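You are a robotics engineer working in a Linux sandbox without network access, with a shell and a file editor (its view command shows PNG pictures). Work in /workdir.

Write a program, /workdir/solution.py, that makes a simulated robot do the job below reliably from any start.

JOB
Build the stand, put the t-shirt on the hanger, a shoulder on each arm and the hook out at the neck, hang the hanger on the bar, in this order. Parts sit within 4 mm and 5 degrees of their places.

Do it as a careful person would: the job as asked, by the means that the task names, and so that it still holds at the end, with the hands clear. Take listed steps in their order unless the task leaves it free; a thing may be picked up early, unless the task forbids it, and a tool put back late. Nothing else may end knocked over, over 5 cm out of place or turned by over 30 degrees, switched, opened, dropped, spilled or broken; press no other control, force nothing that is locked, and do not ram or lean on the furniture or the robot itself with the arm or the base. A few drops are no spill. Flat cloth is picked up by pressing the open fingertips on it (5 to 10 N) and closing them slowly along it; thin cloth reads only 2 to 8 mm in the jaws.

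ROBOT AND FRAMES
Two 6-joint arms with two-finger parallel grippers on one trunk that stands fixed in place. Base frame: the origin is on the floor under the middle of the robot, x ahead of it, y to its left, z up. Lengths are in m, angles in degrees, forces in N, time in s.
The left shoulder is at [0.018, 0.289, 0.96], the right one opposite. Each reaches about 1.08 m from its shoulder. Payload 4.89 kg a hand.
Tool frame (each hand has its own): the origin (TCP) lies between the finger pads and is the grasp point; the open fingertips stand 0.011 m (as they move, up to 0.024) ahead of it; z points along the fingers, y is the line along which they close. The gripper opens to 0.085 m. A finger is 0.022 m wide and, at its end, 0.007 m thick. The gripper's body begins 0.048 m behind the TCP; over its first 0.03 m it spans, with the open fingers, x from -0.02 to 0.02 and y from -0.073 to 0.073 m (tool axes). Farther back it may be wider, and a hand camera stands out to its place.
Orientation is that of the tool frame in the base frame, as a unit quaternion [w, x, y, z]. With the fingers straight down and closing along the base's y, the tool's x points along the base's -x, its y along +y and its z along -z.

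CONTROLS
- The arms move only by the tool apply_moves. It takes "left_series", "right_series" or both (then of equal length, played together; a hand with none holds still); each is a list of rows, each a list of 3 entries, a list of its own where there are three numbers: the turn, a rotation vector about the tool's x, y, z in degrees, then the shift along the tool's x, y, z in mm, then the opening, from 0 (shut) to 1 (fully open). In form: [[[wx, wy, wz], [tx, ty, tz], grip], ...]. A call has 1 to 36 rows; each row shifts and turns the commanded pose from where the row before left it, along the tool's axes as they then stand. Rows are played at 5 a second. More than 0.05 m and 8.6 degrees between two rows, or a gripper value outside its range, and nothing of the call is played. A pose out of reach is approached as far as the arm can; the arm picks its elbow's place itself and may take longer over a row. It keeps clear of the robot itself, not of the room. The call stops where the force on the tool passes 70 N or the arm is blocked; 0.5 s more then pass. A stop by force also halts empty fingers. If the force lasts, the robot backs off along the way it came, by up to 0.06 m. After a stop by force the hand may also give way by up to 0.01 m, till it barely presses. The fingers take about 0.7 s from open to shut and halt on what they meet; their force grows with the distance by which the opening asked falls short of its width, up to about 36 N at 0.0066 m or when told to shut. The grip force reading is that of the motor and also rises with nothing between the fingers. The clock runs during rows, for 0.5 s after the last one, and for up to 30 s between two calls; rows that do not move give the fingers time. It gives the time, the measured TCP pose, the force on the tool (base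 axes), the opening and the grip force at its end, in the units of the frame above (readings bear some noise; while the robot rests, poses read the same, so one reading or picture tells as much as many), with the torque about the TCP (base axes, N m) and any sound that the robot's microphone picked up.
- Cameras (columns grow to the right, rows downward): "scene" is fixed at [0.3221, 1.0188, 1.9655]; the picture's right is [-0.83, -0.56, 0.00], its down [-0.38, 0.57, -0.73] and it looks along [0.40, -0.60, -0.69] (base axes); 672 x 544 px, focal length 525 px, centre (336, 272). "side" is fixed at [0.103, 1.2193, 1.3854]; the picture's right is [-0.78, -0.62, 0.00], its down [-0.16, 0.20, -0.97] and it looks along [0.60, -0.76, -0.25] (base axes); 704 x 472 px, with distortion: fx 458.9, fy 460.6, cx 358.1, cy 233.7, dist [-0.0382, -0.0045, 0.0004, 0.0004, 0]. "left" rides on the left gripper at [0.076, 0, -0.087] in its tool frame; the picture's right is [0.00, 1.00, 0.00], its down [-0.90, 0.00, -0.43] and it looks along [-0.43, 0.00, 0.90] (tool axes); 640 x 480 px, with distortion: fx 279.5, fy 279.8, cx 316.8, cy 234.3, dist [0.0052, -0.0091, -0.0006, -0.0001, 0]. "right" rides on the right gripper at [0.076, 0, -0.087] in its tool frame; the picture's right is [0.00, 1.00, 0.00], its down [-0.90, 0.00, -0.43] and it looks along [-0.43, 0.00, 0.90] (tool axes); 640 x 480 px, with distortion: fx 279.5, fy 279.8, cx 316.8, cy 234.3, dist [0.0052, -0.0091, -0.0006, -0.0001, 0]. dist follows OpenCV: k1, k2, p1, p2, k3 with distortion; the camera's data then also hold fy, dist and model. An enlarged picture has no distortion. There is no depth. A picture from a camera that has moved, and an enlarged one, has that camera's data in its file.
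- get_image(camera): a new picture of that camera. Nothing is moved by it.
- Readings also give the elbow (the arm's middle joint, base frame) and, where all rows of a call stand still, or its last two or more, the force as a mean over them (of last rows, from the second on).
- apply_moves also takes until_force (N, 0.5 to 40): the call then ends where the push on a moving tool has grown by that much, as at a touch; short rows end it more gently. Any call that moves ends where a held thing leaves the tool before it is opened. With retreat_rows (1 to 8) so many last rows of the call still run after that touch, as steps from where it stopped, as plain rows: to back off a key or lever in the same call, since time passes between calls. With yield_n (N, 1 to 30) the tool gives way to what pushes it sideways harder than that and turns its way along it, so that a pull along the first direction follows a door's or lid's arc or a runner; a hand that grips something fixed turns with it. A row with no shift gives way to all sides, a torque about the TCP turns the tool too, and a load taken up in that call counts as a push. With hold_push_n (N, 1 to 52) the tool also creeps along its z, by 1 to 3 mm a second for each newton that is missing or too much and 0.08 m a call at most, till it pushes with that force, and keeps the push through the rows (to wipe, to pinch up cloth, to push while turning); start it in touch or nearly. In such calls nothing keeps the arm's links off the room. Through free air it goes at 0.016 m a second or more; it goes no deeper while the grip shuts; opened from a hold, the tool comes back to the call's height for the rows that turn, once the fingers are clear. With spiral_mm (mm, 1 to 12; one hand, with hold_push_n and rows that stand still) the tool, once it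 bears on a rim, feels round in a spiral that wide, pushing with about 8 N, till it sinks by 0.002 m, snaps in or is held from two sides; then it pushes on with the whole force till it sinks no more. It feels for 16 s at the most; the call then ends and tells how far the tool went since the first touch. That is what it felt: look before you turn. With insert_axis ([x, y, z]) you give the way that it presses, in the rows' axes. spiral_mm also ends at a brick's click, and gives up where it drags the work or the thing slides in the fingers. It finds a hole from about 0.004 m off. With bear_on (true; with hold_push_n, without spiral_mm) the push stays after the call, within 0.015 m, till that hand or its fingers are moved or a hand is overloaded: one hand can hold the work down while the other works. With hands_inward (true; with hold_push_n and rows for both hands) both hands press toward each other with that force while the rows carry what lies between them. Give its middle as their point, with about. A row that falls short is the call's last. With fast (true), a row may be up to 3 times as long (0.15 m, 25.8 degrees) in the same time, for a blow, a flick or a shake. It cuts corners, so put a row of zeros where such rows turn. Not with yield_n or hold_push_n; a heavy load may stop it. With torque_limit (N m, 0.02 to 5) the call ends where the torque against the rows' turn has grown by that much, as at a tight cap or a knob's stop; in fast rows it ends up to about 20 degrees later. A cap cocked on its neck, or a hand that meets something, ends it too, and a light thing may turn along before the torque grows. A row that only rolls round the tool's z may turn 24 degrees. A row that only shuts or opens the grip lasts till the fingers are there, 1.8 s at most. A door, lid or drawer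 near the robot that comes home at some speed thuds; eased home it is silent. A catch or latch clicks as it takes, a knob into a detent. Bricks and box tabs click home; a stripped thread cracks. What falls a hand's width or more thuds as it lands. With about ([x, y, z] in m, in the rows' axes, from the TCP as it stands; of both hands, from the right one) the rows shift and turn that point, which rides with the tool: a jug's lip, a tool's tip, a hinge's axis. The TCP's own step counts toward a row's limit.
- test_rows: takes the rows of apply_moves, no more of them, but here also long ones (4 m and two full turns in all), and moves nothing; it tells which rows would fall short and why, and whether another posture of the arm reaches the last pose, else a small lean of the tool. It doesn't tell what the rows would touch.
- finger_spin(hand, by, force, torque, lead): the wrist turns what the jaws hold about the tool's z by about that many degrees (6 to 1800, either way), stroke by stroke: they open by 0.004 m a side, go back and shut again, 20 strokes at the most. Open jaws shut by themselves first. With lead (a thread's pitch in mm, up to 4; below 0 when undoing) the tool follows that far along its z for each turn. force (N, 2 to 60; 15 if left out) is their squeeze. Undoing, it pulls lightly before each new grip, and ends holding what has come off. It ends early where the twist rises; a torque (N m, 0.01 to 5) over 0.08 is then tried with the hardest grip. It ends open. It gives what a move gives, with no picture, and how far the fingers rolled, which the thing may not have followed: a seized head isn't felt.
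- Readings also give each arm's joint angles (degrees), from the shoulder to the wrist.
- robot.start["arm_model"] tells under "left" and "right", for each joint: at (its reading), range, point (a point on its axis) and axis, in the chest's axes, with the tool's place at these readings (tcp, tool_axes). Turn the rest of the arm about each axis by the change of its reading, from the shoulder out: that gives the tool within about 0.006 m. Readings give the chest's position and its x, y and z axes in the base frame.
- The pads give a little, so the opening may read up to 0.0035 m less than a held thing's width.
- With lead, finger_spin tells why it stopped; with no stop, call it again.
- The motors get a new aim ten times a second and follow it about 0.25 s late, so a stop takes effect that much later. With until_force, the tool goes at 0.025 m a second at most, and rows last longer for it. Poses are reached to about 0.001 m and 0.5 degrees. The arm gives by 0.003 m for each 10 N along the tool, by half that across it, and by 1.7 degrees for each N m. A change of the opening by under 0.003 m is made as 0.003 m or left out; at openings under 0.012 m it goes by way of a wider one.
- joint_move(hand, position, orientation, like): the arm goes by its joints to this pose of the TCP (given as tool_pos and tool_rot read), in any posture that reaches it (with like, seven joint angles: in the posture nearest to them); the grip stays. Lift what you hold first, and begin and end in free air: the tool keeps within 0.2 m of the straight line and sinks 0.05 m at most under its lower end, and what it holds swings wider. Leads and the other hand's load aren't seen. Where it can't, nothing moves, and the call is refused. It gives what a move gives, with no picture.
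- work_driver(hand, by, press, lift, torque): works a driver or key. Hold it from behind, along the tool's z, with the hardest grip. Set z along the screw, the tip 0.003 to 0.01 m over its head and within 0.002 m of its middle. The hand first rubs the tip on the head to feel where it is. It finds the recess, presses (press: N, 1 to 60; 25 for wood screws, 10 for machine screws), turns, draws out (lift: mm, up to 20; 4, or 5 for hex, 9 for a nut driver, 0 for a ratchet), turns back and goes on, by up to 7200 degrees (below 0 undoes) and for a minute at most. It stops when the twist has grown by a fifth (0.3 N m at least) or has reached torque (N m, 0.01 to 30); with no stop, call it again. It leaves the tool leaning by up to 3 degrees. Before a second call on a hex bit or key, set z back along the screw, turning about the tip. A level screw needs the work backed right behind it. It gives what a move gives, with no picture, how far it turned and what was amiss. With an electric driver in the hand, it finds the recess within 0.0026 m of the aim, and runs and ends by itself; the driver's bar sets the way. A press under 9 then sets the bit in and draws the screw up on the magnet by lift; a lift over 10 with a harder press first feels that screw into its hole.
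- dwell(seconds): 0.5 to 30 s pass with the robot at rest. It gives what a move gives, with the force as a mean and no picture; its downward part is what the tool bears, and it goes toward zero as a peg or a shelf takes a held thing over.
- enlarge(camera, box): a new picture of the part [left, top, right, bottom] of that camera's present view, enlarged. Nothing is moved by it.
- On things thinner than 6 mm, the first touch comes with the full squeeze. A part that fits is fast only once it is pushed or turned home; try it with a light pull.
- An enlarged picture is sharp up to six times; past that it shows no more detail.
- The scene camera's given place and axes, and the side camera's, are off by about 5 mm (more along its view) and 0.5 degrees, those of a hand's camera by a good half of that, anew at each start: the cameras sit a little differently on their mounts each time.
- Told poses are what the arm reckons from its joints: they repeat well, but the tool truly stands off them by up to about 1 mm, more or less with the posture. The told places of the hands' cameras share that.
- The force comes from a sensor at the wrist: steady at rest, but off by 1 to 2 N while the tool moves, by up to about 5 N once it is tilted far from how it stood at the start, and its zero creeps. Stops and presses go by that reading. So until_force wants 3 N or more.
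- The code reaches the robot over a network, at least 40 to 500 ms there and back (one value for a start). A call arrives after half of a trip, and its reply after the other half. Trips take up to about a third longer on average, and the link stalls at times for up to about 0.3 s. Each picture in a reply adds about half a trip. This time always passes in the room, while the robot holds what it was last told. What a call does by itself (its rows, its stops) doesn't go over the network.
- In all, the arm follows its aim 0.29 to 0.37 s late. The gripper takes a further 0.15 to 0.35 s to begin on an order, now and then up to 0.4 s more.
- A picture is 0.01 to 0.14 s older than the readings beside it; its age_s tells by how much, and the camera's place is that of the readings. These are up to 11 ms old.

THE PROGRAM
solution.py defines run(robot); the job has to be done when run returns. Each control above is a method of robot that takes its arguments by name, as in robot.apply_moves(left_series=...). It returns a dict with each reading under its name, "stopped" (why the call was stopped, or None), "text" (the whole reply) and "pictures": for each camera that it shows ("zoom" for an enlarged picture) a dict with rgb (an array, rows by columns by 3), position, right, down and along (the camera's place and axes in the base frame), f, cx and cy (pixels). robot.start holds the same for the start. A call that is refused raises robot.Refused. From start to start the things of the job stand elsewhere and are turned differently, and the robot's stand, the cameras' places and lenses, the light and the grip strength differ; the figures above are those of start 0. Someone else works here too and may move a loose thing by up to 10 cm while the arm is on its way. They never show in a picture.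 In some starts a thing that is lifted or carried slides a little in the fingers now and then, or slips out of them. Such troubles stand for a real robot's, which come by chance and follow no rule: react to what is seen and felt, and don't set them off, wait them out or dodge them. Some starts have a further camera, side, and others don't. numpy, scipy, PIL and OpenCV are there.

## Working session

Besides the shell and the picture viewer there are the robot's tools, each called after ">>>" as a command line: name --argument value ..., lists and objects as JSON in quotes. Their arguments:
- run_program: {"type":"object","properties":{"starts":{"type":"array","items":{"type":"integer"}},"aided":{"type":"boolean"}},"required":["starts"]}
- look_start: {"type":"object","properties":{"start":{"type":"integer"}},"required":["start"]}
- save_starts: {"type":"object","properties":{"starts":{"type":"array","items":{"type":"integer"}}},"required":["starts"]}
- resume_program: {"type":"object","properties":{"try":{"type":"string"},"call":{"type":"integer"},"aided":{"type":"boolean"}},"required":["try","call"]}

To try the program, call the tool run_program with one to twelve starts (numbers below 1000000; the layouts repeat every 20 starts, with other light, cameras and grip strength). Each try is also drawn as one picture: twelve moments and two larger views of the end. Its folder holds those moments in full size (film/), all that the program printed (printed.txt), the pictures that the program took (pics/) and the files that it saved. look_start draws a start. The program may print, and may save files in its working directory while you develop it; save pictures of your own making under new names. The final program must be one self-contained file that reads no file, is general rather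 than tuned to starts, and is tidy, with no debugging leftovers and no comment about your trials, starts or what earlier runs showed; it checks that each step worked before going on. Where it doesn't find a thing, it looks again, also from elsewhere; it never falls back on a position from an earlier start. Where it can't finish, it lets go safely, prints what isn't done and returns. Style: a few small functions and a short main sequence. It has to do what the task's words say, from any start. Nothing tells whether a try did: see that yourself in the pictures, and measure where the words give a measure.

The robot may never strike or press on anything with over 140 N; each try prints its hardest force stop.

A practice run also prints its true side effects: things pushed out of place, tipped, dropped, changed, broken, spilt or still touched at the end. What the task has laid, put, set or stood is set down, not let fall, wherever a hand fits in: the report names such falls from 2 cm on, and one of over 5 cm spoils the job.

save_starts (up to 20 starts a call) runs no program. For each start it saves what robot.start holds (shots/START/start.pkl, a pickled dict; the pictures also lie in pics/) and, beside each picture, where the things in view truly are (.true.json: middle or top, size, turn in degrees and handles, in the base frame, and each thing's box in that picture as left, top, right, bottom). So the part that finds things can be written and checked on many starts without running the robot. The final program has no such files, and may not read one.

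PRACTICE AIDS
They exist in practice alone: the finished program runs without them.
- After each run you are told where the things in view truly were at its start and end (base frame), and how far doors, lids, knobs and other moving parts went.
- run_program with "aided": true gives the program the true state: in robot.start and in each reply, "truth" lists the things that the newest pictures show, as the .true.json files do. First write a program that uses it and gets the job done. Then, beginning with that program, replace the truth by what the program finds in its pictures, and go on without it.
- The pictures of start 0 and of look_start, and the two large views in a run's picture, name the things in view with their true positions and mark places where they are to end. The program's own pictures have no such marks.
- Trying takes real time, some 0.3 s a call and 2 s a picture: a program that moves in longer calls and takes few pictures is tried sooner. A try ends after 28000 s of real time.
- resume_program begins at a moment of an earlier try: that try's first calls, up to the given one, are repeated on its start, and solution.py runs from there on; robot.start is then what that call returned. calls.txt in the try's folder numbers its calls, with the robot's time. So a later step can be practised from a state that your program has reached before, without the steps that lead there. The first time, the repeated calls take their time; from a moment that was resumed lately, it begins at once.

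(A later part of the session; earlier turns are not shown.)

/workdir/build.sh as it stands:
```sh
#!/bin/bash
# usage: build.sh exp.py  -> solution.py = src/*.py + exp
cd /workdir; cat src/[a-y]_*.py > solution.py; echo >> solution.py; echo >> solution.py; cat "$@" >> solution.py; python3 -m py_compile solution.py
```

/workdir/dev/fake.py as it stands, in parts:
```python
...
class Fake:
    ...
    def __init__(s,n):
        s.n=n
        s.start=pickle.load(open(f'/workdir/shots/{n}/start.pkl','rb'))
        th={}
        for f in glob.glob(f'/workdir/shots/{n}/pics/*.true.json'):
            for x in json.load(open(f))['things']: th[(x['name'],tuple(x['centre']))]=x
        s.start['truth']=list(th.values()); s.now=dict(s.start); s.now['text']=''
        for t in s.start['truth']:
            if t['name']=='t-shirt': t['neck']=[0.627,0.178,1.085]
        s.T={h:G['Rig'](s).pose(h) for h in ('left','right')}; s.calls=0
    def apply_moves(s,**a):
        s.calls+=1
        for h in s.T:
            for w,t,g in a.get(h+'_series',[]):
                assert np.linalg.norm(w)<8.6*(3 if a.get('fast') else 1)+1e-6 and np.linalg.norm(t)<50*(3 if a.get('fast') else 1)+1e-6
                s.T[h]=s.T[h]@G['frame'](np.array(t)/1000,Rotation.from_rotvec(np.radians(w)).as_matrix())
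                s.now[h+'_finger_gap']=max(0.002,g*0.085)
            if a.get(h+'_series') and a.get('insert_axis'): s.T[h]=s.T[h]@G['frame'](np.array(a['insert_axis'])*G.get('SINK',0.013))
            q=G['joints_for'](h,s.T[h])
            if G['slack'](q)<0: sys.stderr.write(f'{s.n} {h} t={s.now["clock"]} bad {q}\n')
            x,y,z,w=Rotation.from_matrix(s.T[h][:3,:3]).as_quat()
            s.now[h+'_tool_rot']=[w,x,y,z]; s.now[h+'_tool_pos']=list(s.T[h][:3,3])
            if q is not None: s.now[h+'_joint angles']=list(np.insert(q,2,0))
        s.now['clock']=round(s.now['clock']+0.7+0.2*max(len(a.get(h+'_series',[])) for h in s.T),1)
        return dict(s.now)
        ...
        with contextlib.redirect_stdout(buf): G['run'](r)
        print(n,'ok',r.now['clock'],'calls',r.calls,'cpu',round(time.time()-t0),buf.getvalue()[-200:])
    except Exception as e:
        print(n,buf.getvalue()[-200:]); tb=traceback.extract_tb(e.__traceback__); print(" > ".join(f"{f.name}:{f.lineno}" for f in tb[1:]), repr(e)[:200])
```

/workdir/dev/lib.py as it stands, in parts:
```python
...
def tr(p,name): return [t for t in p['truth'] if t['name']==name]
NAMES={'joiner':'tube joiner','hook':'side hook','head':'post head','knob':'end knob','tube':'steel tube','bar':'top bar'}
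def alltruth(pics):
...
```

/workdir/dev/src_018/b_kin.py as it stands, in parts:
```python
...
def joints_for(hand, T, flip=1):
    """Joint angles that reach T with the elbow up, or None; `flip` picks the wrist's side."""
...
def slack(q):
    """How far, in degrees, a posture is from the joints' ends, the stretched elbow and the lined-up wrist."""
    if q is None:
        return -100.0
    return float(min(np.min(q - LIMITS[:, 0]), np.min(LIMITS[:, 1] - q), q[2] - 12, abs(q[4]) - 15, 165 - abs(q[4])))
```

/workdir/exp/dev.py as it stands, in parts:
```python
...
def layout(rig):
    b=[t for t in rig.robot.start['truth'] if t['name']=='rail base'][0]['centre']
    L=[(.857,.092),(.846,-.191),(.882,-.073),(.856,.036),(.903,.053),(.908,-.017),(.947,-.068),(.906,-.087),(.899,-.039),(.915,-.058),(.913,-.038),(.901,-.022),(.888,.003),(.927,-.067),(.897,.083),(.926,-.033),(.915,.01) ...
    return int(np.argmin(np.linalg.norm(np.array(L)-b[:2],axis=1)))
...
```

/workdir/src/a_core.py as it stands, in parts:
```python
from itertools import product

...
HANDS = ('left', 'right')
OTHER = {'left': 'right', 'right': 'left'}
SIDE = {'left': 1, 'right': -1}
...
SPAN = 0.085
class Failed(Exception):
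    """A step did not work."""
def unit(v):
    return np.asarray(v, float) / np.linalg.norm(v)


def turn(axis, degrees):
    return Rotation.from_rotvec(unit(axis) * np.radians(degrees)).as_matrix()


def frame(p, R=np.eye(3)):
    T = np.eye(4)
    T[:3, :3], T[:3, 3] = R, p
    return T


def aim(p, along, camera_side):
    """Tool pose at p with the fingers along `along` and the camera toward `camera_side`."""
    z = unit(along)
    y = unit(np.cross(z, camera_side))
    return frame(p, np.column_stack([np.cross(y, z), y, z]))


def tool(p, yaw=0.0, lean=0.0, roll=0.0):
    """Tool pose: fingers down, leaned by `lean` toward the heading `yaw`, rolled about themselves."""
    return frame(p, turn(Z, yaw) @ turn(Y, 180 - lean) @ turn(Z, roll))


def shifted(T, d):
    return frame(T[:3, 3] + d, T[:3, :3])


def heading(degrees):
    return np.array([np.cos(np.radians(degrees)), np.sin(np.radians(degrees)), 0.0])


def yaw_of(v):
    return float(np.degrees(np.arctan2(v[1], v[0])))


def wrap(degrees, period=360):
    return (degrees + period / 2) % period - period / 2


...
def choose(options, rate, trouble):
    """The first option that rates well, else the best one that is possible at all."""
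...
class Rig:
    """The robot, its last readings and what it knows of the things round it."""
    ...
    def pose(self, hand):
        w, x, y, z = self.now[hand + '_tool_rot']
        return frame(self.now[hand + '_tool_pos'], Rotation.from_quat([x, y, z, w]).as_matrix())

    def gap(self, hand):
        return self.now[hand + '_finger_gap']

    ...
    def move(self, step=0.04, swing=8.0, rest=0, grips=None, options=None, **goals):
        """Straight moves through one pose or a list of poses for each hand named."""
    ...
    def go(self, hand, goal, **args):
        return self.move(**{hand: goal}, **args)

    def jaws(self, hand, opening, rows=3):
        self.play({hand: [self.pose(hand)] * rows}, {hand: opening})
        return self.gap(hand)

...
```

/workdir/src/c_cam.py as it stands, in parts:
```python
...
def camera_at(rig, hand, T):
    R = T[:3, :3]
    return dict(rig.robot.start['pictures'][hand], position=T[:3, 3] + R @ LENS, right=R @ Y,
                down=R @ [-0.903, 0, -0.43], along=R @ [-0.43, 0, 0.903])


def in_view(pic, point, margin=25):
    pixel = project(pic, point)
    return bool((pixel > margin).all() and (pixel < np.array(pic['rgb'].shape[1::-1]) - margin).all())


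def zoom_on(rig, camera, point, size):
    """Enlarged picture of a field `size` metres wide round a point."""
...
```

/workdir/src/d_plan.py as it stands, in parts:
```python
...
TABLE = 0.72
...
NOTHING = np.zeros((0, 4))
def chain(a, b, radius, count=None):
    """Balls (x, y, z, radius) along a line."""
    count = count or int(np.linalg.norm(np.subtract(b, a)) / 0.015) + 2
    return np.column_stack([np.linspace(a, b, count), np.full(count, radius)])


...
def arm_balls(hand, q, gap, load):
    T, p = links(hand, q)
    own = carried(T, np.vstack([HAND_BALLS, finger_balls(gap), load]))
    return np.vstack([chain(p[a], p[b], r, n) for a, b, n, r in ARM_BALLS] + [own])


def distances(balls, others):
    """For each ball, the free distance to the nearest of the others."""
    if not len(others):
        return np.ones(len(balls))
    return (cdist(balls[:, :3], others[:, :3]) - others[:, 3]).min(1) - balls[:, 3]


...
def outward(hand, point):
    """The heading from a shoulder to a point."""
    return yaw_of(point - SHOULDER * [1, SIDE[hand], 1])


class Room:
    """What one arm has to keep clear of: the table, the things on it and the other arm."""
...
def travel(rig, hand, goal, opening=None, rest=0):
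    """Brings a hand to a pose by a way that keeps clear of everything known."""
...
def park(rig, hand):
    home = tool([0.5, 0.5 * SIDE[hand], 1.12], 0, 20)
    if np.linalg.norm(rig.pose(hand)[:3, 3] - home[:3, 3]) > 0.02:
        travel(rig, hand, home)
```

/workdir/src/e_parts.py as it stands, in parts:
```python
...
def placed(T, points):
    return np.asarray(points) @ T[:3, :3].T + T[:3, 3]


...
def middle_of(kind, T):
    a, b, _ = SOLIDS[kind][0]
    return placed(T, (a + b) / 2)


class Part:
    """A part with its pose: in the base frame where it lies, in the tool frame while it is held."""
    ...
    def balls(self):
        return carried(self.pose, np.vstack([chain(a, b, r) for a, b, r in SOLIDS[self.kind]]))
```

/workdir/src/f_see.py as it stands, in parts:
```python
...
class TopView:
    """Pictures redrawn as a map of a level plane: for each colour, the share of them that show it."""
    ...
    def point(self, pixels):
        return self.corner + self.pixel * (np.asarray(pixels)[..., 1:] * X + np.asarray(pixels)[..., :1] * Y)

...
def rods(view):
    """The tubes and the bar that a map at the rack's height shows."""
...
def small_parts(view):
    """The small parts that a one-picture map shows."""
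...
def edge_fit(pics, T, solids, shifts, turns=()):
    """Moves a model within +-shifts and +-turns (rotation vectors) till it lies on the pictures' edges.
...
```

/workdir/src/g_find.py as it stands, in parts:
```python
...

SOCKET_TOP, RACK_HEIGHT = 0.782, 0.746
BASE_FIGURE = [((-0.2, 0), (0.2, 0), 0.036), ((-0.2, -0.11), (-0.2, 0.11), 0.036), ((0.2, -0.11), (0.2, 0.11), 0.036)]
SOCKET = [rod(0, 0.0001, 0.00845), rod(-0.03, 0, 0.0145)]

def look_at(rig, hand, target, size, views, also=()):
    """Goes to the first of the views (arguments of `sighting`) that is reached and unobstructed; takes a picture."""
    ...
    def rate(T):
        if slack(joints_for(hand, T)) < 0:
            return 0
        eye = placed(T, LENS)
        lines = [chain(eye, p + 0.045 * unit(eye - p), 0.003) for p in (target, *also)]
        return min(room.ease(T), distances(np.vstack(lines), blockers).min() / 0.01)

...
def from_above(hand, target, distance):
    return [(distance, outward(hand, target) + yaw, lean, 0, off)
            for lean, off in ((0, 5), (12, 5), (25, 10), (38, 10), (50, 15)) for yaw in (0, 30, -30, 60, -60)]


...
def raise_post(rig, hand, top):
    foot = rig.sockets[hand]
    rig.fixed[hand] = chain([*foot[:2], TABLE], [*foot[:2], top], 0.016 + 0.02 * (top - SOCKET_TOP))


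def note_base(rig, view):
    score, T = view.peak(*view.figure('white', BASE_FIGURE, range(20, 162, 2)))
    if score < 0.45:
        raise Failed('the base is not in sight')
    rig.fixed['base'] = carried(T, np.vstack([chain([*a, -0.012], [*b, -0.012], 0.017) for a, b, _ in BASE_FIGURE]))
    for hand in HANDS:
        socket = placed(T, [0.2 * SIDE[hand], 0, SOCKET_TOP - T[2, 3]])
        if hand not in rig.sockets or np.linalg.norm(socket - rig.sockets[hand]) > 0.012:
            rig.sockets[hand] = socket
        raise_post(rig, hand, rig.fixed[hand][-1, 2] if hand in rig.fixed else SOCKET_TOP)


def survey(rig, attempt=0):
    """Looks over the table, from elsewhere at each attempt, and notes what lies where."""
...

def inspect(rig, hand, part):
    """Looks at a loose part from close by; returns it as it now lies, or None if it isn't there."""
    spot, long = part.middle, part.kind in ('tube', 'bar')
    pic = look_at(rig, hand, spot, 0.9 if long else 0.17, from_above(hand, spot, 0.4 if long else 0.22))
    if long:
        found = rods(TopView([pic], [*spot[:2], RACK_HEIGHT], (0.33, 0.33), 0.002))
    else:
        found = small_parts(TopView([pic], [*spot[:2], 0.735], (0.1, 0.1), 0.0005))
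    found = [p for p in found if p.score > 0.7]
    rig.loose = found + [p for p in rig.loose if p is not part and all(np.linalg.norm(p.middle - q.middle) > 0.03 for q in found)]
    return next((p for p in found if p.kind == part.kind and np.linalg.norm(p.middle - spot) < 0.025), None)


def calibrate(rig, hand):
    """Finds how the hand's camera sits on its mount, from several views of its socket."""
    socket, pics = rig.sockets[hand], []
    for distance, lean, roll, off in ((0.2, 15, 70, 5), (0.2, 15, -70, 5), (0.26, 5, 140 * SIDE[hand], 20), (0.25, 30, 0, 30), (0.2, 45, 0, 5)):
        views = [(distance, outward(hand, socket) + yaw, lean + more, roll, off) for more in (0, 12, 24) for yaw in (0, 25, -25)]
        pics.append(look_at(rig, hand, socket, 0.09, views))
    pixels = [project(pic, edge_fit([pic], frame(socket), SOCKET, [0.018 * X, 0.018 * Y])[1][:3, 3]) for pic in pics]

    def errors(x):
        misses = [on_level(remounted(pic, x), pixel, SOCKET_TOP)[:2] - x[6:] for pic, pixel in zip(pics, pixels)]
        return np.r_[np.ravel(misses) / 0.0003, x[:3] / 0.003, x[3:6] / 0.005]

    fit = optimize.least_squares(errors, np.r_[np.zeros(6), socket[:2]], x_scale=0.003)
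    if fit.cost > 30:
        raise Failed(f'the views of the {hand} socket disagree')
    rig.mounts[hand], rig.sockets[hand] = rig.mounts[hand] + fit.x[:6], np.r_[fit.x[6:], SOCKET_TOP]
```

```bash
cd /workdir && python3 - <<'E'
p='src/g_find.py'; s=open(p).read()
a=s.index("def inspect"); b=s.index("def calibrate")
s=s[:a]+'''def inspect(rig, hand, part):
    """Looks at a loose part from close by and notes what lies there now; returns the parts of its kind."""
    spot = part.middle
    if part.kind in LONG:
        yaw = wrap(yaw_of(part.pose[:3, 2 if part.kind == 'tube' else 0]), 180)
        views = [(0.36, yaw, lean, roll, 12) for lean in (0, 10, 20, 30) for roll in (90, -90)]
        found = rods(TopView([look_at(rig, hand, spot, 0.9, views)], [*spot[:2], RACK_HEIGHT], (0.33, 0.33), 0.002))
    else:
        pic = look_at(rig, hand, spot, 0.18, from_above(hand, spot, 0.22))
        found = [p for p in small_parts(TopView([pic], [*spot[:2], 0.735], (0.1, 0.1), 0.0005)) if p.score > 0.7]
    rig.loose = found + [p for p in rig.loose if p is not part and
                         all(np.linalg.norm(p.middle - q.middle) > (0.09 if p.kind in LONG and q.kind in LONG else 0.04) for q in found)]
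    return [p for p in found if p.kind == part.kind]


'''+s[b:]
s=s.replace("SOCKET_TOP, RACK_HEIGHT = 0.782, 0.746\n","SOCKET_TOP, RACK_HEIGHT = 0.782, 0.746\nLONG = ('tube', 'bar')\n")
open(p,'w').write(s)
E
cat > src/h_hold.py <<'E'


# ---------------------------------------------------------------- picking, passing and setting down

WIDTH = {'tube': 0.016, 'joiner': 0.025, 'hook': 0.027, 'head': 0.025, 'bar': 0.016, 'knob': 0.025}
ROUND = ('tube', 'joiner', 'head', 'knob')
MEETING_PLACE = np.array([0.66, 0, 1.12])


def grip(point, yaw, lean, roll=0, short=0.004):
    """A tool pose in a part's frame, with the pads' middle a little short of a point."""
    G = tool(point, yaw, lean, roll)
    return shifted(G, -short * G[:3, 2])


def side_grips(kind, hand):
    """Grips from the side, as they are needed high on a post."""
    if kind == 'tube':
        return [grip(s * Z, 0, lean, roll) for lean, roll in ((60, 0), (75, 0), (90, 0), (75, 180), (90, 180))
                for s in (0.125, 0.145, 0.11, 0.165, 0.185, 0.205, 0.225)]
    if kind == 'hook':
        return [grip([0.033, 0, 0.0055], -SIDE[hand] * yaw, 90, -90 * SIDE[hand]) for yaw in (90, 100, 80)]
    if kind == 'bar':
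        return [grip([0.16 * SIDE[hand], 0, 0.008], -90, 90, 90 * SIDE[hand])]
    return [grip({'joiner': 0.055, 'head': 0.015, 'knob': 0.016}[kind] * Z, 0, 90)]


def top_grips(kind):
    if kind == 'hook':
        return [grip(0.008 * Z, yaw, lean) for yaw, lean in ((0, 20), (180, -20), (0, 0), (180, 0), (0, 35))]
    if kind == 'bar':
        return [grip([x, 0, 0.008], yaw, lean) for x in (0, 0.04, -0.04) for lean in (0, 20) for yaw in (0, 180)]
    return [grip({'joiner': 0.057, 'head': 0.045, 'knob': 0.02}[kind] * Z, 0, lean)
            for lean in {'tube': (), 'joiner': (40, 50), 'head': (15, 30), 'knob': (45,)}[kind]]


def likenesses(part, hand):
    """The poses in which a part looks the same."""
    poses = [part.pose]
    if part.kind in ('tube', 'joiner'):
        poses.append(part.pose @ frame(SOLIDS[part.kind][0][1], turn(Y, 180) @ turn(Z, 180)))
    if part.kind == 'bar':
        poses.append(part.pose @ frame(0 * Z, turn(Z, 180)))
    if part.kind in ROUND and abs(part.pose[2, 2]) > 0.9:
        foot = min(poses, key=lambda T: T[2, 3])[:3, 3]
        poses = [frame(foot, turn(Z, outward(hand, foot) + yaw)) for yaw in (0, 15, -15, 30, -30, 50, -50, 70, -70, 90, -90)]
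    return poses


def above_table(T):
    """A tool pose drawn back along the fingers till their tips clear the table."""
    lack = TABLE + 0.0005 - (T[2, 3] + 0.024 * T[2, 2] - 0.011 * abs(T[2, 0]))
    return shifted(T, max(lack, 0) * T[:3, 2] / T[2, 2])


def opening_for(kind):
    return (WIDTH[kind] + (0.014 if kind in LONG else 0.022)) / SPAN


def holds(rig, hand):
    """Whether the part is still in the hand; forgets it if not."""
    if rig.held[hand] and rig.gap(hand) < 0.003:
        rig.held[hand] = None
    return bool(rig.held[hand])


def let_go(rig, hand, away):
    rig.jaws(hand, min(1, (rig.gap(hand) + 0.02) / SPAN), 2)
    rig.held[hand] = None
    rig.go(hand, shifted(rig.pose(hand), away), step=0.025)


def close_on(rig, hand, kind, T):
    """Shuts the jaws on a part that stands at T."""
    if not 0.005 < rig.jaws(hand, 0, 1) < WIDTH[kind] + 0.004:
        let_go(rig, hand, -0.07 * rig.pose(hand)[:3, 2])
        raise Failed(f'the {hand} hand missed the {kind}')
    rig.held[hand] = Part(kind, np.linalg.inv(rig.pose(hand)) @ T)


def pickups(rig, part, hand):
    """(ease, part pose, grip) of the ways in which a hand can take a part where it lies."""
    room = Room(rig, hand, gap=opening_for(part.kind) * SPAN, beside=NOTHING, without=[part])
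    for G, P in product(top_grips(part.kind) + side_grips(part.kind, hand), likenesses(part, hand)):
        T = P @ G
        if T[2, 2] < -0.6 and abs(T[2, 1]) < 0.1:
            T = above_table(T)
            if (ease := room.ease(T, shifted(T, 0.08 * Z))) > 0:
                yield ease, P, np.linalg.inv(P) @ T


def pick(rig, hand, part, P, G):
    travel(rig, hand, shifted(P @ G, 0.08 * Z), opening_for(part.kind))
    if rig.go(hand, P @ G, step=0.005, options=dict(until_force=6)) and rig.pose(hand)[2, 3] > (P @ G)[2, 3] + 0.004:
        rig.go(hand, shifted(P @ G, 0.08 * Z))
        raise Failed(f'something is in the way to the {part.kind}')
    close_on(rig, hand, part.kind, P)
    rig.loose.remove(part)
    if rig.go(hand, shifted(P @ G, 0.09 * Z), step=0.02) or not holds(rig, hand):
        raise Failed(f'the {part.kind} slipped')


def meetings(rig, giver, kind, G, wanted):
    """(ease, giver's pose, taker's pose) of the ways to pass a part held by grip G to one of the wanted grips."""
    taker = OTHER[giver]
    for G2, b, a in product(wanted, (35, 20, 50, 0), (35, 50, 20, 65) if kind in ROUND else (None,)):
        if kind == 'tube' and abs(G2[2, 3] - G[2, 3]) < 0.05:
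            continue
        spin = -SIDE[taker] * b - yaw_of(G2[:3, 2])
        place = MEETING_PLACE - G2[2, 3] * Z
        giving = frame(place, turn(Z, spin if a is None else -SIDE[giver] * a)) @ G
        taking = frame(place, turn(Z, spin)) @ G2
        if slack(q := joints_for(giver, giving)) > 8:
            room = Room(rig, taker, gap=0.04, beside=arm_balls(giver, q, WIDTH[kind], NOTHING))
            if (ease := room.ease(taking, shifted(taking, -0.07 * taking[:3, 2]))) > 0:
                yield ease, giving, taking


def take_over(rig, taker, T):
    """The taker grips, at the pose T, the part that the other hand holds."""
    part = rig.held[OTHER[taker]]
    travel(rig, taker, shifted(T, -0.07 * T[:3, 2]), 0.45)
    if not holds(rig, OTHER[taker]) or rig.go(taker, T, step=0.005, options=dict(until_force=8)):
        rig.go(taker, shifted(T, -0.07 * T[:3, 2]))
        raise Failed(f'the {part.kind} is not where the {taker} hand reached for it')
    close_on(rig, taker, part.kind, rig.pose(OTHER[taker]) @ part.pose)


def hand_over(rig, giver, giving, taking):
    park(rig, OTHER[giver])
    travel(rig, giver, giving)
    take_over(rig, OTHER[giver], taking)
    let_go(rig, giver, -0.08 * giving[:3, 2])
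    park(rig, giver)


def set_down(rig, hand):
    """Puts the held part on a free spot of the table that both hands reach."""
    kind, G = rig.held[hand].kind, np.linalg.inv(rig.held[hand].pose)
    park(rig, OTHER[hand])
    room = Room(rig, hand, gap=0.05, load=NOTHING)
    ahead = (rig.sockets['left'][0] + rig.sockets['right'][0]) / 2

    def rate(P):
        return min(room.ease(above_table(P @ G), shifted(P @ G, 0.08 * Z)), distances(Part(kind, P).balls(), room.things).min() / 0.06)

    spots = product(RESTS[kind], (0, 0.06, -0.06, 0.12, -0.12, 0.2, -0.2), (0.22, 0.17, 0.26), (0, 30, -30, 60, -60, 90, -90, 135, -135, 180))
    poses = (frame([ahead - back, y, TABLE], turn(Z, outward(hand, [ahead - back, y, 0]) + yaw)) @ rest for rest, y, back, yaw in spots)
    P = choose((shifted(P, (P[:3, 3] - middle_of(kind, P)) * [1, 1, 0]) for P in poses if (P @ G)[2, 2] < -0.5), rate, f'no room to set the {kind} down')
    travel(rig, hand, shifted(P @ G, 0.08 * Z))
    rig.go(hand, shifted(P @ G, 0.02 * Z), step=0.02)
    rig.go(hand, shifted(P @ G, -0.01 * Z), step=0.002, options=dict(until_force=4))
    let_go(rig, hand, 0.09 * Z)
    rig.loose.append(Part(kind, P))
E
cat > src/i_stand.py <<'E'


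# ---------------------------------------------------------------- building the stand

class Joint:
    """Where a part goes on a post: the heights of the mouth that it enters and of its seat, and the mouth's shape."""

    def __init__(self, kind, mouth, seat, shape):
        self.kind, self.mouth, self.seat, self.shape = kind, mouth, seat, shape


TUBE_END = [rod(-0.04, 0, 0.008)]
JOINTS = [Joint('tube', SOCKET_TOP, 0.732, SOCKET),
          Joint('joiner', 1.067, 1.032, TUBE_END),
          Joint('tube', 1.108, 1.073, [rod(0, 0.0001, 0.00845), rod(-0.04, 0, 0.0125)]),
          Joint('hook', 1.408, 1.108, TUBE_END),
          Joint('head', 1.408, 1.372, TUBE_END)]
BAR_JOINT = Joint('bar', 1.444, 1.415, [rod(-0.029, 0, 0.004), rod(-0.072, -0.029, 0.0125)])
KNOB_JOINT = Joint('knob', 1.444, 1.431, [rod(-0.013, 0, 0.004), rod(-0.029, -0.013, 0.0135), rod(-0.072, -0.029, 0.0125)])
PECKS = [0 * X] + [0.002 * heading(a) for a in (0, 180, 60, 240, 120, 300)] + [0.0038 * heading(a) for a in (0, 180, 90, 270, 45, 225, 135, 315)]


def on_post(rig, hand, height):
    return np.r_[rig.sockets[hand][:2], height]


def seatings(rig, hand, joint, G):
    """(ease, pose at the mouth) of the ways in which a hand can seat a part that it holds by grip G."""
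    room = Room(rig, hand, gap=0.045, load=NOTHING, beside=NOTHING, without=[hand])
    mouth = on_post(rig, hand, joint.mouth)
    if joint.kind in ROUND:
        yaws = [outward(hand, mouth) - SIDE[hand] * yaw for yaw in (0, -12, 12, -25, 25, -40, 40)]
    else:
        yaws = [yaw_of(rig.sockets[hand] - rig.sockets[OTHER[hand] if joint.kind == 'hook' else 'right'])]
    for yaw in yaws:
        P = frame(mouth, turn(Z, yaw))
        if (ease := room.ease(shifted(P @ G, 0.025 * Z), shifted(P @ G, (joint.seat - joint.mouth) * Z))) > 0:
            yield ease, P


def easiest(ways):
    """The first of (ease, ...) tuples with room to spare, else the easiest; (0,) if there is none."""
    return choose(iter_chain(ways, [(0.0,)]), lambda way: way[0] + 1e-9, '')


def passing(rig, giver, joint, G):
    taker = OTHER[giver]
    wanted = (G2 for G2 in side_grips(joint.kind, taker) if joint is BAR_JOINT or easiest(seatings(rig, taker, joint, G2))[0] > 0.3)
    return easiest(meetings(rig, giver, joint.kind, G, wanted))


def plans(rig, joint, server):
    """(ease, hand, part, part pose, grip) of the ways to get a part into the server's hand."""
    for hand in (server, OTHER[server]):
        onward = {}
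        for part in sorted((p for p in rig.loose if p.kind == joint.kind), key=lambda p: -p.middle[1] * (1 if p.kind == 'tube' else SIDE[hand])):
            for ease, P, G in pickups(rig, part, hand):
                key = G.round(3).tobytes()
                if key not in onward:
                    onward[key] = (easiest(seatings(rig, hand, joint, G)) if hand == server else passing(rig, hand, joint, G))[0]
                yield min(ease, onward[key] + 0.01 * ease), hand, part, P, G


def fetch(rig, joint, server):
    """Picks up a part for the joint, after a fresh look at it; returns the hand that has it."""
    seen = []
    for attempt in range(7):
        ease, *plan = easiest(plans(rig, joint, server))
        if ease:
            hand, part, P, G = plan
            park(rig, OTHER[hand])
            if part in seen and np.linalg.norm(part.middle - looked) < 0.025:
                pick(rig, hand, part, P, G)
                return hand
            looked, seen = part.middle, inspect(rig, hand, part)
        if not ease or not seen:
            survey(rig, attempt)
    raise Failed(f'no {joint.kind} is to be had')


def bring(rig, joint, server):
    """Gets a part into the server's hand, held so that it can be seated."""
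    for _ in range(5):
        hand = next((h for h in HANDS if holds(rig, h)), None) or fetch(rig, joint, server)
        G = np.linalg.inv(rig.held[hand].pose)
        if hand == server and (joint is BAR_JOINT or easiest(seatings(rig, hand, joint, G))[0]):
            return
        ease, *poses = passing(rig, hand, joint, G) if hand != server else (0,)
        if ease:
            hand_over(rig, hand, *poses)
        else:
            set_down(rig, hand)
    raise Failed(f'the {server} hand gets no good hold of the {joint.kind}')


def find_mouth(rig, hand, joint, pics):
    play = 0.012 + 0.035 * (joint.mouth - SOCKET_TOP)
    score, T = edge_fit(pics, frame(on_post(rig, hand, joint.mouth)), joint.shape, [play * X, play * Y, 0.002 * Z])
    if score < 0.3:
        raise Failed(f'the {hand} post is not ready for the {joint.kind}')
    return T[:3, 3]


def correct_grip(rig, hand, pics):
    """Finds how the part really sits between the pads."""
    part, T = rig.held[hand], rig.pose(hand)
    x, y, z = T[:3, :3].T
    solids = [rod(0, 0.06, 0.008)] if part.kind == 'tube' else SOLIDS[part.kind]
    _, P = edge_fit(pics, T @ part.pose, solids, [0.015 * x, 0.015 * z], [8 * y])
    score, P = edge_fit(pics, P, solids, [0.002 * x, 0.003 * y, 0.002 * z], [2 * y, (8 if part.kind == 'knob' else 2) * np.cross(y, P[:3, 2])][:1 if part.kind == 'hook' else 2])
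    if score > 0.3:
        rig.held[hand] = Part(part.kind, np.linalg.inv(T) @ P)


def from_beside(hand, along):
    """Views across the heading `along`, for the hand on the far side."""
    return [(distance, along + SIDE[OTHER[hand]] * yaw, lean, -SIDE[hand] * roll, off)
            for yaw, lean, distance, roll, off in product((75, 60, 45), (62, 75, 50, 88), (0.3, 0.4), (0, -45, -90), (12, 25))]


def line_up(rig, hand, joint):
    """Pictures the post's mouth and the held part with both hand cameras; returns the part's pose at the mouth."""
    other, G = OTHER[hand], np.linalg.inv(rig.held[hand].pose)
    _, P = easiest(seatings(rig, hand, joint, G))
    mouth, along = P[:3, 3], yaw_of((P @ G)[:3, 2])
    park(rig, other)
    room, pics = Room(rig, hand), []
    for side in (-SIDE[hand], SIDE[hand]):
        stands = [shifted(P @ G, up * Z + side * aside * heading(along + 90) - back * heading(along))
                  for aside, up, back in product((0.05, 0.025), (0.02, 0.05), (0.05, 0.1, 0.15, 0.2))]
        travel(rig, hand, choose(stands, lambda T: room.ease(T) * in_view(camera_at(rig, hand, T), mouth), f'no room beside the {hand} post'))
        pics.append(zoom_on(rig, hand, mouth, 0.11))
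    end = placed(rig.pose(hand) @ rig.held[hand].pose, 0.015 * Z)
    pics.append(look_at(rig, other, mouth, 0.11, from_beside(other, along), [end]))
    correct_grip(rig, hand, [zoom_on(rig, h, end, 0.11) for h in HANDS if in_view(camera_at(rig, h, rig.pose(h)), end)])
    park(rig, other)
    return frame(find_mouth(rig, hand, joint, pics), P[:3, :3])


def feel_in(place, depth=0.01):
    """Pecks round a mouth till the part goes in. `place` moves it by an offset from there and returns its height."""
    for spot in PECKS:
        place(spot + 0.004 * Z, step=0.01)
        if place(spot - depth * Z, step=0.0012, options=dict(until_force=4)) < 0.0035 - depth:
            return spot
        place(spot + 0.004 * Z, step=0.01)
    place(0.025 * Z, step=0.01)
    raise Failed('the part does not go in')


def placer(rig, hand, P):
    def place(offset, **how):
        part = rig.held[hand]
        rig.go(hand, shifted(P, offset) @ np.linalg.inv(part.pose), **how)
        if not holds(rig, hand):
            raise Failed(f'the {part.kind} slipped')
        return (rig.pose(hand) @ part.pose)[2, 3] - P[2, 3]

    return place


def slide_home(place, way):
    """Lowers a part along `way` till it bears; returns how far above its seat it stopped."""
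    for force in (6, 14):
        place(way + 0.006 * Z, step=0.004, options=dict(until_force=force))
        left = place(way - 0.004 * Z, step=0.0012, options=dict(until_force=force)) - way[2]
        if left < 0.005:
            break
    return left


def press_home(rig, hand, place, way):
    """Presses a knob on till it clicks."""
    place(way - 0.008 * Z, step=0.001, options=dict(until_force=35))
    return 'click' in rig.now['text']


def mount(rig, hand, joint):
    """Puts one part on a post."""
    bring(rig, joint, hand)
    P = line_up(rig, hand, joint)
    if joint.mouth == SOCKET_TOP:
        rig.sockets[hand] = on_post(rig, hand, SOCKET_TOP) + (P[:3, 3] - rig.sockets[hand]) * [1, 1, 0]
    place = placer(rig, hand, P)
    place(0.02 * Z, step=0.02)
    way = on_post(rig, hand, joint.seat) - P[:3, 3]
    if joint is KNOB_JOINT:
        done = press_home(rig, hand, place, way * Z)
    else:
        spot = feel_in(place)
        done = slide_home(place, way if joint.mouth > SOCKET_TOP else way + spot) < 0.02
    let_go(rig, hand, -0.07 * heading(yaw_of(rig.pose(hand)[:3, 2])))
    if joint.kind == 'hook':
        rig.fixed[hand, 'hook'] = Part('hook', shifted(P, way)).balls()
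    raise_post(rig, hand, max(rig.fixed[hand][-1, 2], joint.seat + max(b[2] for _, b, _ in SOLIDS[joint.kind])))
    if not done:
        print(f'the {hand} {joint.kind} may not be home')


def eye_of(rig, hand):
    return rig.pose(hand) @ rig.held[hand].pose


def bar_placer(rig, lead, point, toward):
    """Moves the bar in both hands: the lead hand's eye to an offset from `point`, the other in line with `toward`."""
    def along(a, b, up):
        return aim(a, b - a, up)

    def place(offset, **how):
        eyes = eye_of(rig, lead), eye_of(rig, OTHER[lead])
        now = along(eyes[0][:3, 3], eyes[1][:3, 3], eyes[0][:3, 2] + eyes[1][:3, 2])
        motion = along(point + offset, toward(offset), Z) @ np.linalg.inv(now)
        rig.move(**{h: motion @ rig.pose(h) for h in HANDS}, **how)
        return eye_of(rig, lead)[2, 3] - point[2]

    return place


def take_bar(rig):
    """Gets the bar into both hands, each near an eye."""
    bring(rig, BAR_JOINT, 'left')
    P = rig.pose('left') @ rig.held['left'].pose
    travel(rig, 'left', frame(MEETING_PLACE, turn(Z, 90)) @ np.linalg.inv(rig.held['left'].pose))
    P = rig.pose('left') @ rig.held['left'].pose
    take_over(rig, 'right', P @ side_grips('bar', 'right')[0])
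    for hand in HANDS:
        T = rig.pose(hand)
        eye = P @ frame(0.2 * SIDE[hand] * X, turn(Z, 90 + 90 * SIDE[hand]))
        pic = zoom_on(rig, hand, placed(eye, 0.008 * Z), 0.08)
        _, eye = edge_fit([pic], eye, SOLIDS['eye'], [0.015 * eye[:3, 0], 0.005 * eye[:3, 1]], [14 * eye[:3, 0]])
        rig.held[hand] = Part('eye', np.linalg.inv(T) @ eye)


def mount_bar(rig):
    take_bar(rig)
    pins = {h: on_post(rig, h, BAR_JOINT.mouth) for h in HANDS}
    across = unit(pins['left'] - pins['right'])
    ahead, pics = np.cross(across, Z), []
    place = bar_placer(rig, 'left', pins['left'], lambda offset: pins['right'] + offset)
    place(-0.2 * ahead - 0.1 * Z)
    for side in (0.05, -0.05):
        place(side * across - 0.06 * ahead + 0.015 * Z, step=0.03)
        pics.append({h: zoom_on(rig, h, pins[h] - 0.02 * Z, 0.13) for h in HANDS})
    left, right = (find_mouth(rig, h, BAR_JOINT, [p[h] for p in pics]) for h in HANDS)
    place = bar_placer(rig, 'left', left, lambda offset: right + offset * [1, 1, 0] + 0.014 * Z)
    place(0.015 * Z, step=0.02)
    left = left + feel_in(place) - 0.011 * Z
    place = bar_placer(rig, 'right', right, lambda offset: left + min(offset[2] + 0.011, 0) * Z)
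    place(0.012 * Z, step=0.004)
    done = slide_home(place, feel_in(place) + (BAR_JOINT.seat - BAR_JOINT.mouth) * Z) < 0.01
    for hand in HANDS:
        let_go(rig, hand, -0.07 * ahead)
    rig.fixed['bar'] = chain(*(on_post(rig, h, 1.423) for h in HANDS), 0.02)
    if not done:
        print('the bar may not be home')


def persist(rig, step, *args):
    """Tries a step up to four times, with a new look at the table after each failure."""
    for attempt in range(4):
        try:
            if attempt:
                survey(rig, attempt)
            return step(rig, *args)
        except Failed as trouble:
            print(f'{trouble}; trying again')
            last = trouble
    raise last


def build_stand(rig):
    survey(rig)
    for hand in HANDS:
        persist(rig, calibrate, hand)
        park(rig, hand)
    for joint, hand in product(JOINTS, HANDS):
        persist(rig, mount, hand, joint)
    persist(rig, mount_bar)
    for hand in HANDS:
        persist(rig, mount, hand, KNOB_JOINT)
E
sed -i 's/^from itertools import product/from itertools import chain as iter_chain, product/' src/a_core.py; echo ok
```

```text
ok
```

```bash
cd /workdir && python3 - <<'E'
p='src/i_stand.py'; s=open(p).read()
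s=s.replace("without=[hand])\n    mouth","without=[hand, 'bar'])\n    mouth")
s=s.replace("rig.sockets[OTHER[hand] if joint.kind == 'hook' else 'right'])]","rig.sockets[OTHER[hand]])]")
s=s.replace("play = 0.012 + 0.035","play = 0.016 + 0.03")
s=s.replace("""    bring(rig, BAR_JOINT, 'left')
    P = rig.pose('left') @ rig.held['left'].pose
""","""    bring(rig, BAR_JOINT, 'left')
""")
open(p,'w').write(s)
p='src/g_find.py'; s=open(p).read()
s=s.replace("p + 0.045 * unit","p + 0.06 * unit").replace("> 0.012:\n            rig.sockets","> 0.015:\n            rig.sockets")
open(p,'w').write(s)
E
cat > dev/patch.py <<'E'
NAMES={'joiner':'tube joiner','hook':'side hook','head':'post head','knob':'end knob','tube':'steel tube','bar':'top bar'}
def true_parts(th):
    out=[]
    for kind,name in NAMES.items():
        for t in th:
            if t['name']!=name: continue
            c=np.array(t['centre']); y=t['yaw']
            if kind=='tube': T=frame(c,turn(Z,wrap(y+90,180)))@frame(-0.1675*X,turn(Y,90))
            elif kind=='bar': T=frame(c-0.008*Z,turn(Z,y))
            elif kind=='hook': T=frame([*(c-0.025*heading(y))[:2],TABLE],turn(Z,y))@RESTS[kind][0]
            elif kind=='knob': T=frame([*(c+0.016*heading(y))[:2],TABLE],turn(Z,y+180))@RESTS[kind][0]
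            else: T=frame([*c[:2],TABLE])
            out.append(Part(kind,T))
    return out
class _V:
    def __init__(s,*a): s.share={'cloth':np.zeros((9,9))}
    def figure(s,*a): return 0,0
    def peak(s,*a):
        b=[t for t in TH if t['name']=='rail base'][0]; return 1,frame([*b['centre'][:2],0.732],turn(Z,b['yaw']+180))
    def point(s,p): c=[t for t in TH if t['name']=='t-shirt'][0]['centre']; return np.array([[c[0]+a,c[1]+b,0.732] for a in (-.06,0,.06) for b in (-.07,0,.07)])
TopView=_V
_survey=survey; _inspect=inspect
def survey(rig,attempt=0):
    global TH,small_parts,rods
    TH=rig.robot.start['truth']; parts=rig.loose or true_parts(TH)
    small_parts=lambda v:[p for p in rig.loose or parts if p.kind not in LONG]; rods=lambda v:[p for p in rig.loose or parts if p.kind in LONG]
    _survey(rig,attempt)
def edge_fit(pics,T,*a): return 1,T
class _F: cost=0
def _ls(f,x,**a): r=_F(); r.x=x; return r
class optimize: least_squares=staticmethod(_ls)
def clear_of(*a): return None
_co=close_on
def close_on(rig,hand,kind,T):
    rig.robot.width[hand]=0.0075 if kind=='hook' and abs(rig.pose(hand)[2,2])<0.5 else WIDTH[kind]
    _co(rig,hand,kind,T)
    G=np.linalg.inv(rig.held[hand].pose); print(f'{kind[:2]}{hand[0].upper()}{G[2,3]*1000:.0f}/{np.degrees(np.arccos(-G[2,2])):.0f}'+('r' if G[2,0]>0.5 else ''),end=' ')
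_sd=set_down
def set_down(rig,hand): print('RELAY',end=' '); _sd(rig,hand)
def press_home(*a): return True
E
python3 - <<'E'
p='/workdir/dev/fake.py'; s=open(p).read()
s=s.replace("s.calls=0\n","s.calls=0; s.width={'left':0.002,'right':0.002}\n").replace("max(0.002,g*0.085)","max(s.width[h],g*0.085)")
s=s.replace("buf.getvalue()[-200:])\n    except","buf.getvalue()[-600:])\n    except").replace("print(n,buf.getvalue()[-200:])","print(n,buf.getvalue()[-600:])")
s=s.replace("            q=G['joints_for'](h,s.T[h])\n","            q=G['joints_for'](h,s.T[h])\n")
open(p,'w').write(s)
E
cat > exp/as2.py <<'E'
def run(robot):
    rig=Rig(robot)
    build_stand(rig)
E
./build.sh exp/dev.py exp/as2.py && time python3 dev/fake.py 0 1
```

```text
0 ok 763.4 calls 278 cpu 5 tuL167/60 tuR127/60 joL60/40 joR60/40 tuR127/60 tuL187/60 tuR127/60 hoR27/20 hoL6/90 hoL27/20 hoR5/90 heR49/15 heL15/90 heL49/15 heR15/90 baR12/nan baL8/90 baR8/90 knL16/90 knR16/90 
1 ok 799.5 calls 295 cpu 6 tuR127/60 tuL187/60 tuR127/60 joL60/40 joR60/40 tuR127/60 tuL187/60 tuR127/60 hoR27/20 hoL5/90 hoL25/0 hoR6/90 heR49/15 heL15/90 heL49/15 heR15/90 baR12/0 baL8/90 baR8/90 knL16/90 knL33/45 RELAY knR16/90 <string>:37: RuntimeWarning: invalid value encountered in arccos

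real	0m11.396s
user	0m11.274s
sys	0m0.109s
```

```bash
cd /workdir && sed -i 's/product(top_grips(part.kind) + side_grips(part.kind, hand),/product(side_grips(part.kind, hand) + top_grips(part.kind),/' src/h_hold.py && sed -i 's/np.arccos(-G\[2,2\])/np.arccos(np.clip(-G[2,2],-1,1))/' dev/patch.py && ./build.sh exp/dev.py exp/as2.py && (python3 dev/fake.py 0 1 2 3 4 5 6 7 8 9 > /tmp/a.txt 2>&1 & python3 dev/fake.py 10 11 12 13 14 15 16 17 18 19 > /tmp/b.txt 2>&1; wait; cat /tmp/a.txt /tmp/b.txt | cut -c1-420)
```

```text
0 ok 763.4 calls 278 cpu 5 tuL167/60 tuR127/60 joL60/40 joR60/40 tuR127/60 tuL187/60 tuR127/60 hoR27/20 hoL6/90 hoL27/20 hoR5/90 heR49/15 heL15/90 heL49/15 heR15/90 baR12/0 baL8/90 baR8/90 knL16/90 knR16/90 
1 ok 799.5 calls 295 cpu 6 tuR127/60 tuL187/60 tuR127/60 joL60/40 joR60/40 tuR127/60 tuL187/60 tuR127/60 hoR27/20 hoL5/90 hoL25/0 hoR6/90 heR49/15 heL15/90 heL49/15 heR15/90 baR12/0 baL8/90 baR8/90 knL16/90 knL33/45 RELAY knR16/90 
2 ok 798.8 calls 296 cpu 6 tuR127/60 tuL187/60 tuR127/60 joL60/40 joR60/40 tuR127/60 tuL187/60 tuR127/60 hoR27/20 hoL5/90 hoL27/20 hoR6/90 heR49/15 heL15/90 heL49/15 heR15/90 baR12/0 baL8/90 baR8/90 knL16/90 knL16/90 RELAY knR16/90 
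3 ok 750.3 calls 279 cpu 5 tuL207/60 tuR127/60 joL60/40 joR60/40 tuR127/60 tuL187/60 tuR127/60 hoR27/20 hoL6/90 hoL27/20 hoR5/90 heR49/15 heL15/90 heL49/15 heR15/90 baR12/0 baL8/90 baR8/90 knL16/90 knR16/90 
4 tuR127/60 tuL187/60 no room beside the left post; trying again
no room beside the left post; trying again
no room beside the left post; trying again
no room beside the left post; trying again

run:1287 > build_stand:1257 > persist:1248 > persist:1244 > mount:1162 > line_up:1112 > choose:85 Failed('no room beside the left post')
5 tuR112/60 tuL167/60 no room beside the left post; trying again
no room beside the left post; trying again
no room beside the left post; trying again
no room beside the left post; trying again

run:1287 > build_stand:1257 > persist:1248 > persist:1244 > mount:1162 > line_up:1112 > choose:85 Failed('no room beside the left post')
6 tuR127/60 tuL187/60 no room beside the left post; trying again
no room beside the left post; trying again
no room beside the left post; trying again
no room beside the left post; trying again

run:1287 > build_stand:1257 > persist:1248 > persist:1244 > mount:1162 > line_up:1112 > choose:85 Failed('no room beside the left post')
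7 ok 791.0 calls 286 cpu 5 tuR127/60 tuL187/60 tuR127/60 joL60/40 joR60/40 tuR127/60 tuL187/60 tuR127/60 hoR25/0 hoL6/90 hoL27/20 hoR5/90 heR49/15 heL15/90 heL49/15 heR15/90 baR12/0 baL8/90 baR8/90 knL16/90 knR16/90 
8 tuR127/60 tuL187/60 tuR127/60 joL60/40 joR60/40 tuR127/60 tuL187/60 tuR127/60 hoR27/20 hoL5/90 hoL25/0 hoR5/90 heR49/15 heL15/90 heL49/15 heR15/90 baR12/0 baL8/90 baR8/90 knL16/90 no knob is to be had; trying again
no knob is to be had; trying again
no knob is to be had; trying again
no knob is to be had; trying again

run:1287 > build_stand:1260 > persist:1248 > persist:1244 > mount:1161 > bring:1065 > fetch:1059 Failed('no knob is to be had')
9 tuR127/60 tuL187/60 tuR127/60 joL60/40 joR60/40 tuR127/60 tuL187/60 tuR127/60 hoR27/20 hoL5/90 no hook is to be had; trying again
no hook is to be had; trying again
no hook is to be had; trying again
no hook is to be had; trying again

run:1287 > build_stand:1257 > persist:1248 > persist:1244 > mount:1161 > bring:1065 > fetch:1059 Failed('no hook is to be had')
10 ok 766.0 calls 284 cpu 5 tuR127/60 tuL187/60 tuR127/60 joL60/40 joR60/40 tuR127/60 tuL187/60 tuR127/60 hoR27/20 hoL5/90 hoL27/20 hoR6/90 heR49/15 heL15/90 heL49/15 heR15/90 baR12/0 baL8/90 baR8/90 knL16/90 knR16/90 
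11 tuL187/60 tuR127/60 joL60/40 joR60/40 tuR127/60 tuL187/60 tuR127/60 hoR27/20 hoL5/90 no hook is to be had; trying again
no hook is to be had; trying again
no hook is to be had; trying again
no hook is to be had; trying again

run:1287 > build_stand:1257 > persist:1248 > persist:1244 > mount:1161 > bring:1065 > fetch:1059 Failed('no hook is to be had')
12 tuR127/60 tuL187/60 no room beside the left post; trying again
no room beside the left post; trying again
no room beside the left post; trying again
no room beside the left post; trying again

run:1287 > build_stand:1257 > persist:1248 > persist:1244 > mount:1162 > line_up:1112 > choose:85 Failed('no room beside the left post')
13 tuR126/75 tuL187/60 tuR205/90 no room beside the right post; trying again
no room beside the right post; trying again
no room beside the right post; trying again
no room beside the right post; trying again

run:1287 > build_stand:1257 > persist:1248 > persist:1244 > mount:1162 > line_up:1112 > choose:85 Failed('no room beside the right post')
14 ok 762.0 calls 278 cpu 5 tuL207/60 tuR112/60 joL60/40 joR60/40 tuR127/60 tuL187/60 tuR127/60 hoR25/0 hoL5/90 hoL27/20 hoR6/90 heR49/15 heL15/90 heL49/15 heR15/90 baR12/0 baL8/90 baR8/90 knL16/90 knR16/90 
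15 ok 755.8 calls 284 cpu 5 tuR127/60 tuL187/60 tuR127/60 joL60/40 joR60/40 tuR127/60 tuL187/60 tuR127/60 hoR27/20 hoL6/90 hoL27/20 hoR6/90 heR49/15 heL15/90 heL49/15 heR15/90 baR12/0 baL8/90 baR8/90 knL16/90 knR16/90 
16 ok 736.0 calls 276 cpu 4 tuL207/60 tuR127/60 joL60/40 joR60/40 tuR127/60 tuL187/60 tuR127/60 hoR25/0 hoL5/90 hoL27/20 hoR6/90 heR49/15 heL15/90 heL49/15 heR15/90 baR12/0 baL8/90 baR8/90 knL16/90 knR16/90 
17 ok 789.3 calls 295 cpu 5 tuR127/60 tuL187/60 tuR127/60 joL60/40 joR60/40 tuR127/60 tuL187/60 tuR127/60 hoR27/20 hoL5/90 hoL27/20 hoR6/90 heR49/15 heL15/90 heL49/15 heR15/90 baR12/0 baL8/90 baR8/90 knL16/90 knL16/90 RELAY knR16/90 
18 tuR127/60 tuL187/60 tuR127/60 joL60/40 joR60/40 tuR127/60 tuL187/60 tuR127/60 hoR27/20 hoL5/90 hoL27/20 hoR6/90 heR49/15 heL15/90 heL49/15 heR15/90 baR12/0 baL8/90 baR8/90 knL16/90 no knob is to be had; trying again
no knob is to be had; trying again
no knob is to be had; trying again
no knob is to be had; trying again

run:1287 > build_stand:1260 > persist:1248 > persist:1244 > mount:1161 > bring:1065 > fetch:1059 Failed('no knob is to be had')
19 ok 779.9 calls 285 cpu 7 tuR111/75 tuL167/60 tuR146/75r joL60/40 joR60/40 tuR126/75 tuL187/60 tuR126/75 hoR25/0 hoL6/90 hoL27/20 hoR6/90 heR49/15 heL15/90 heL49/15 heR15/90 baR12/0 baL8/90 baR8/90 knL16/90 knR16/90 
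```

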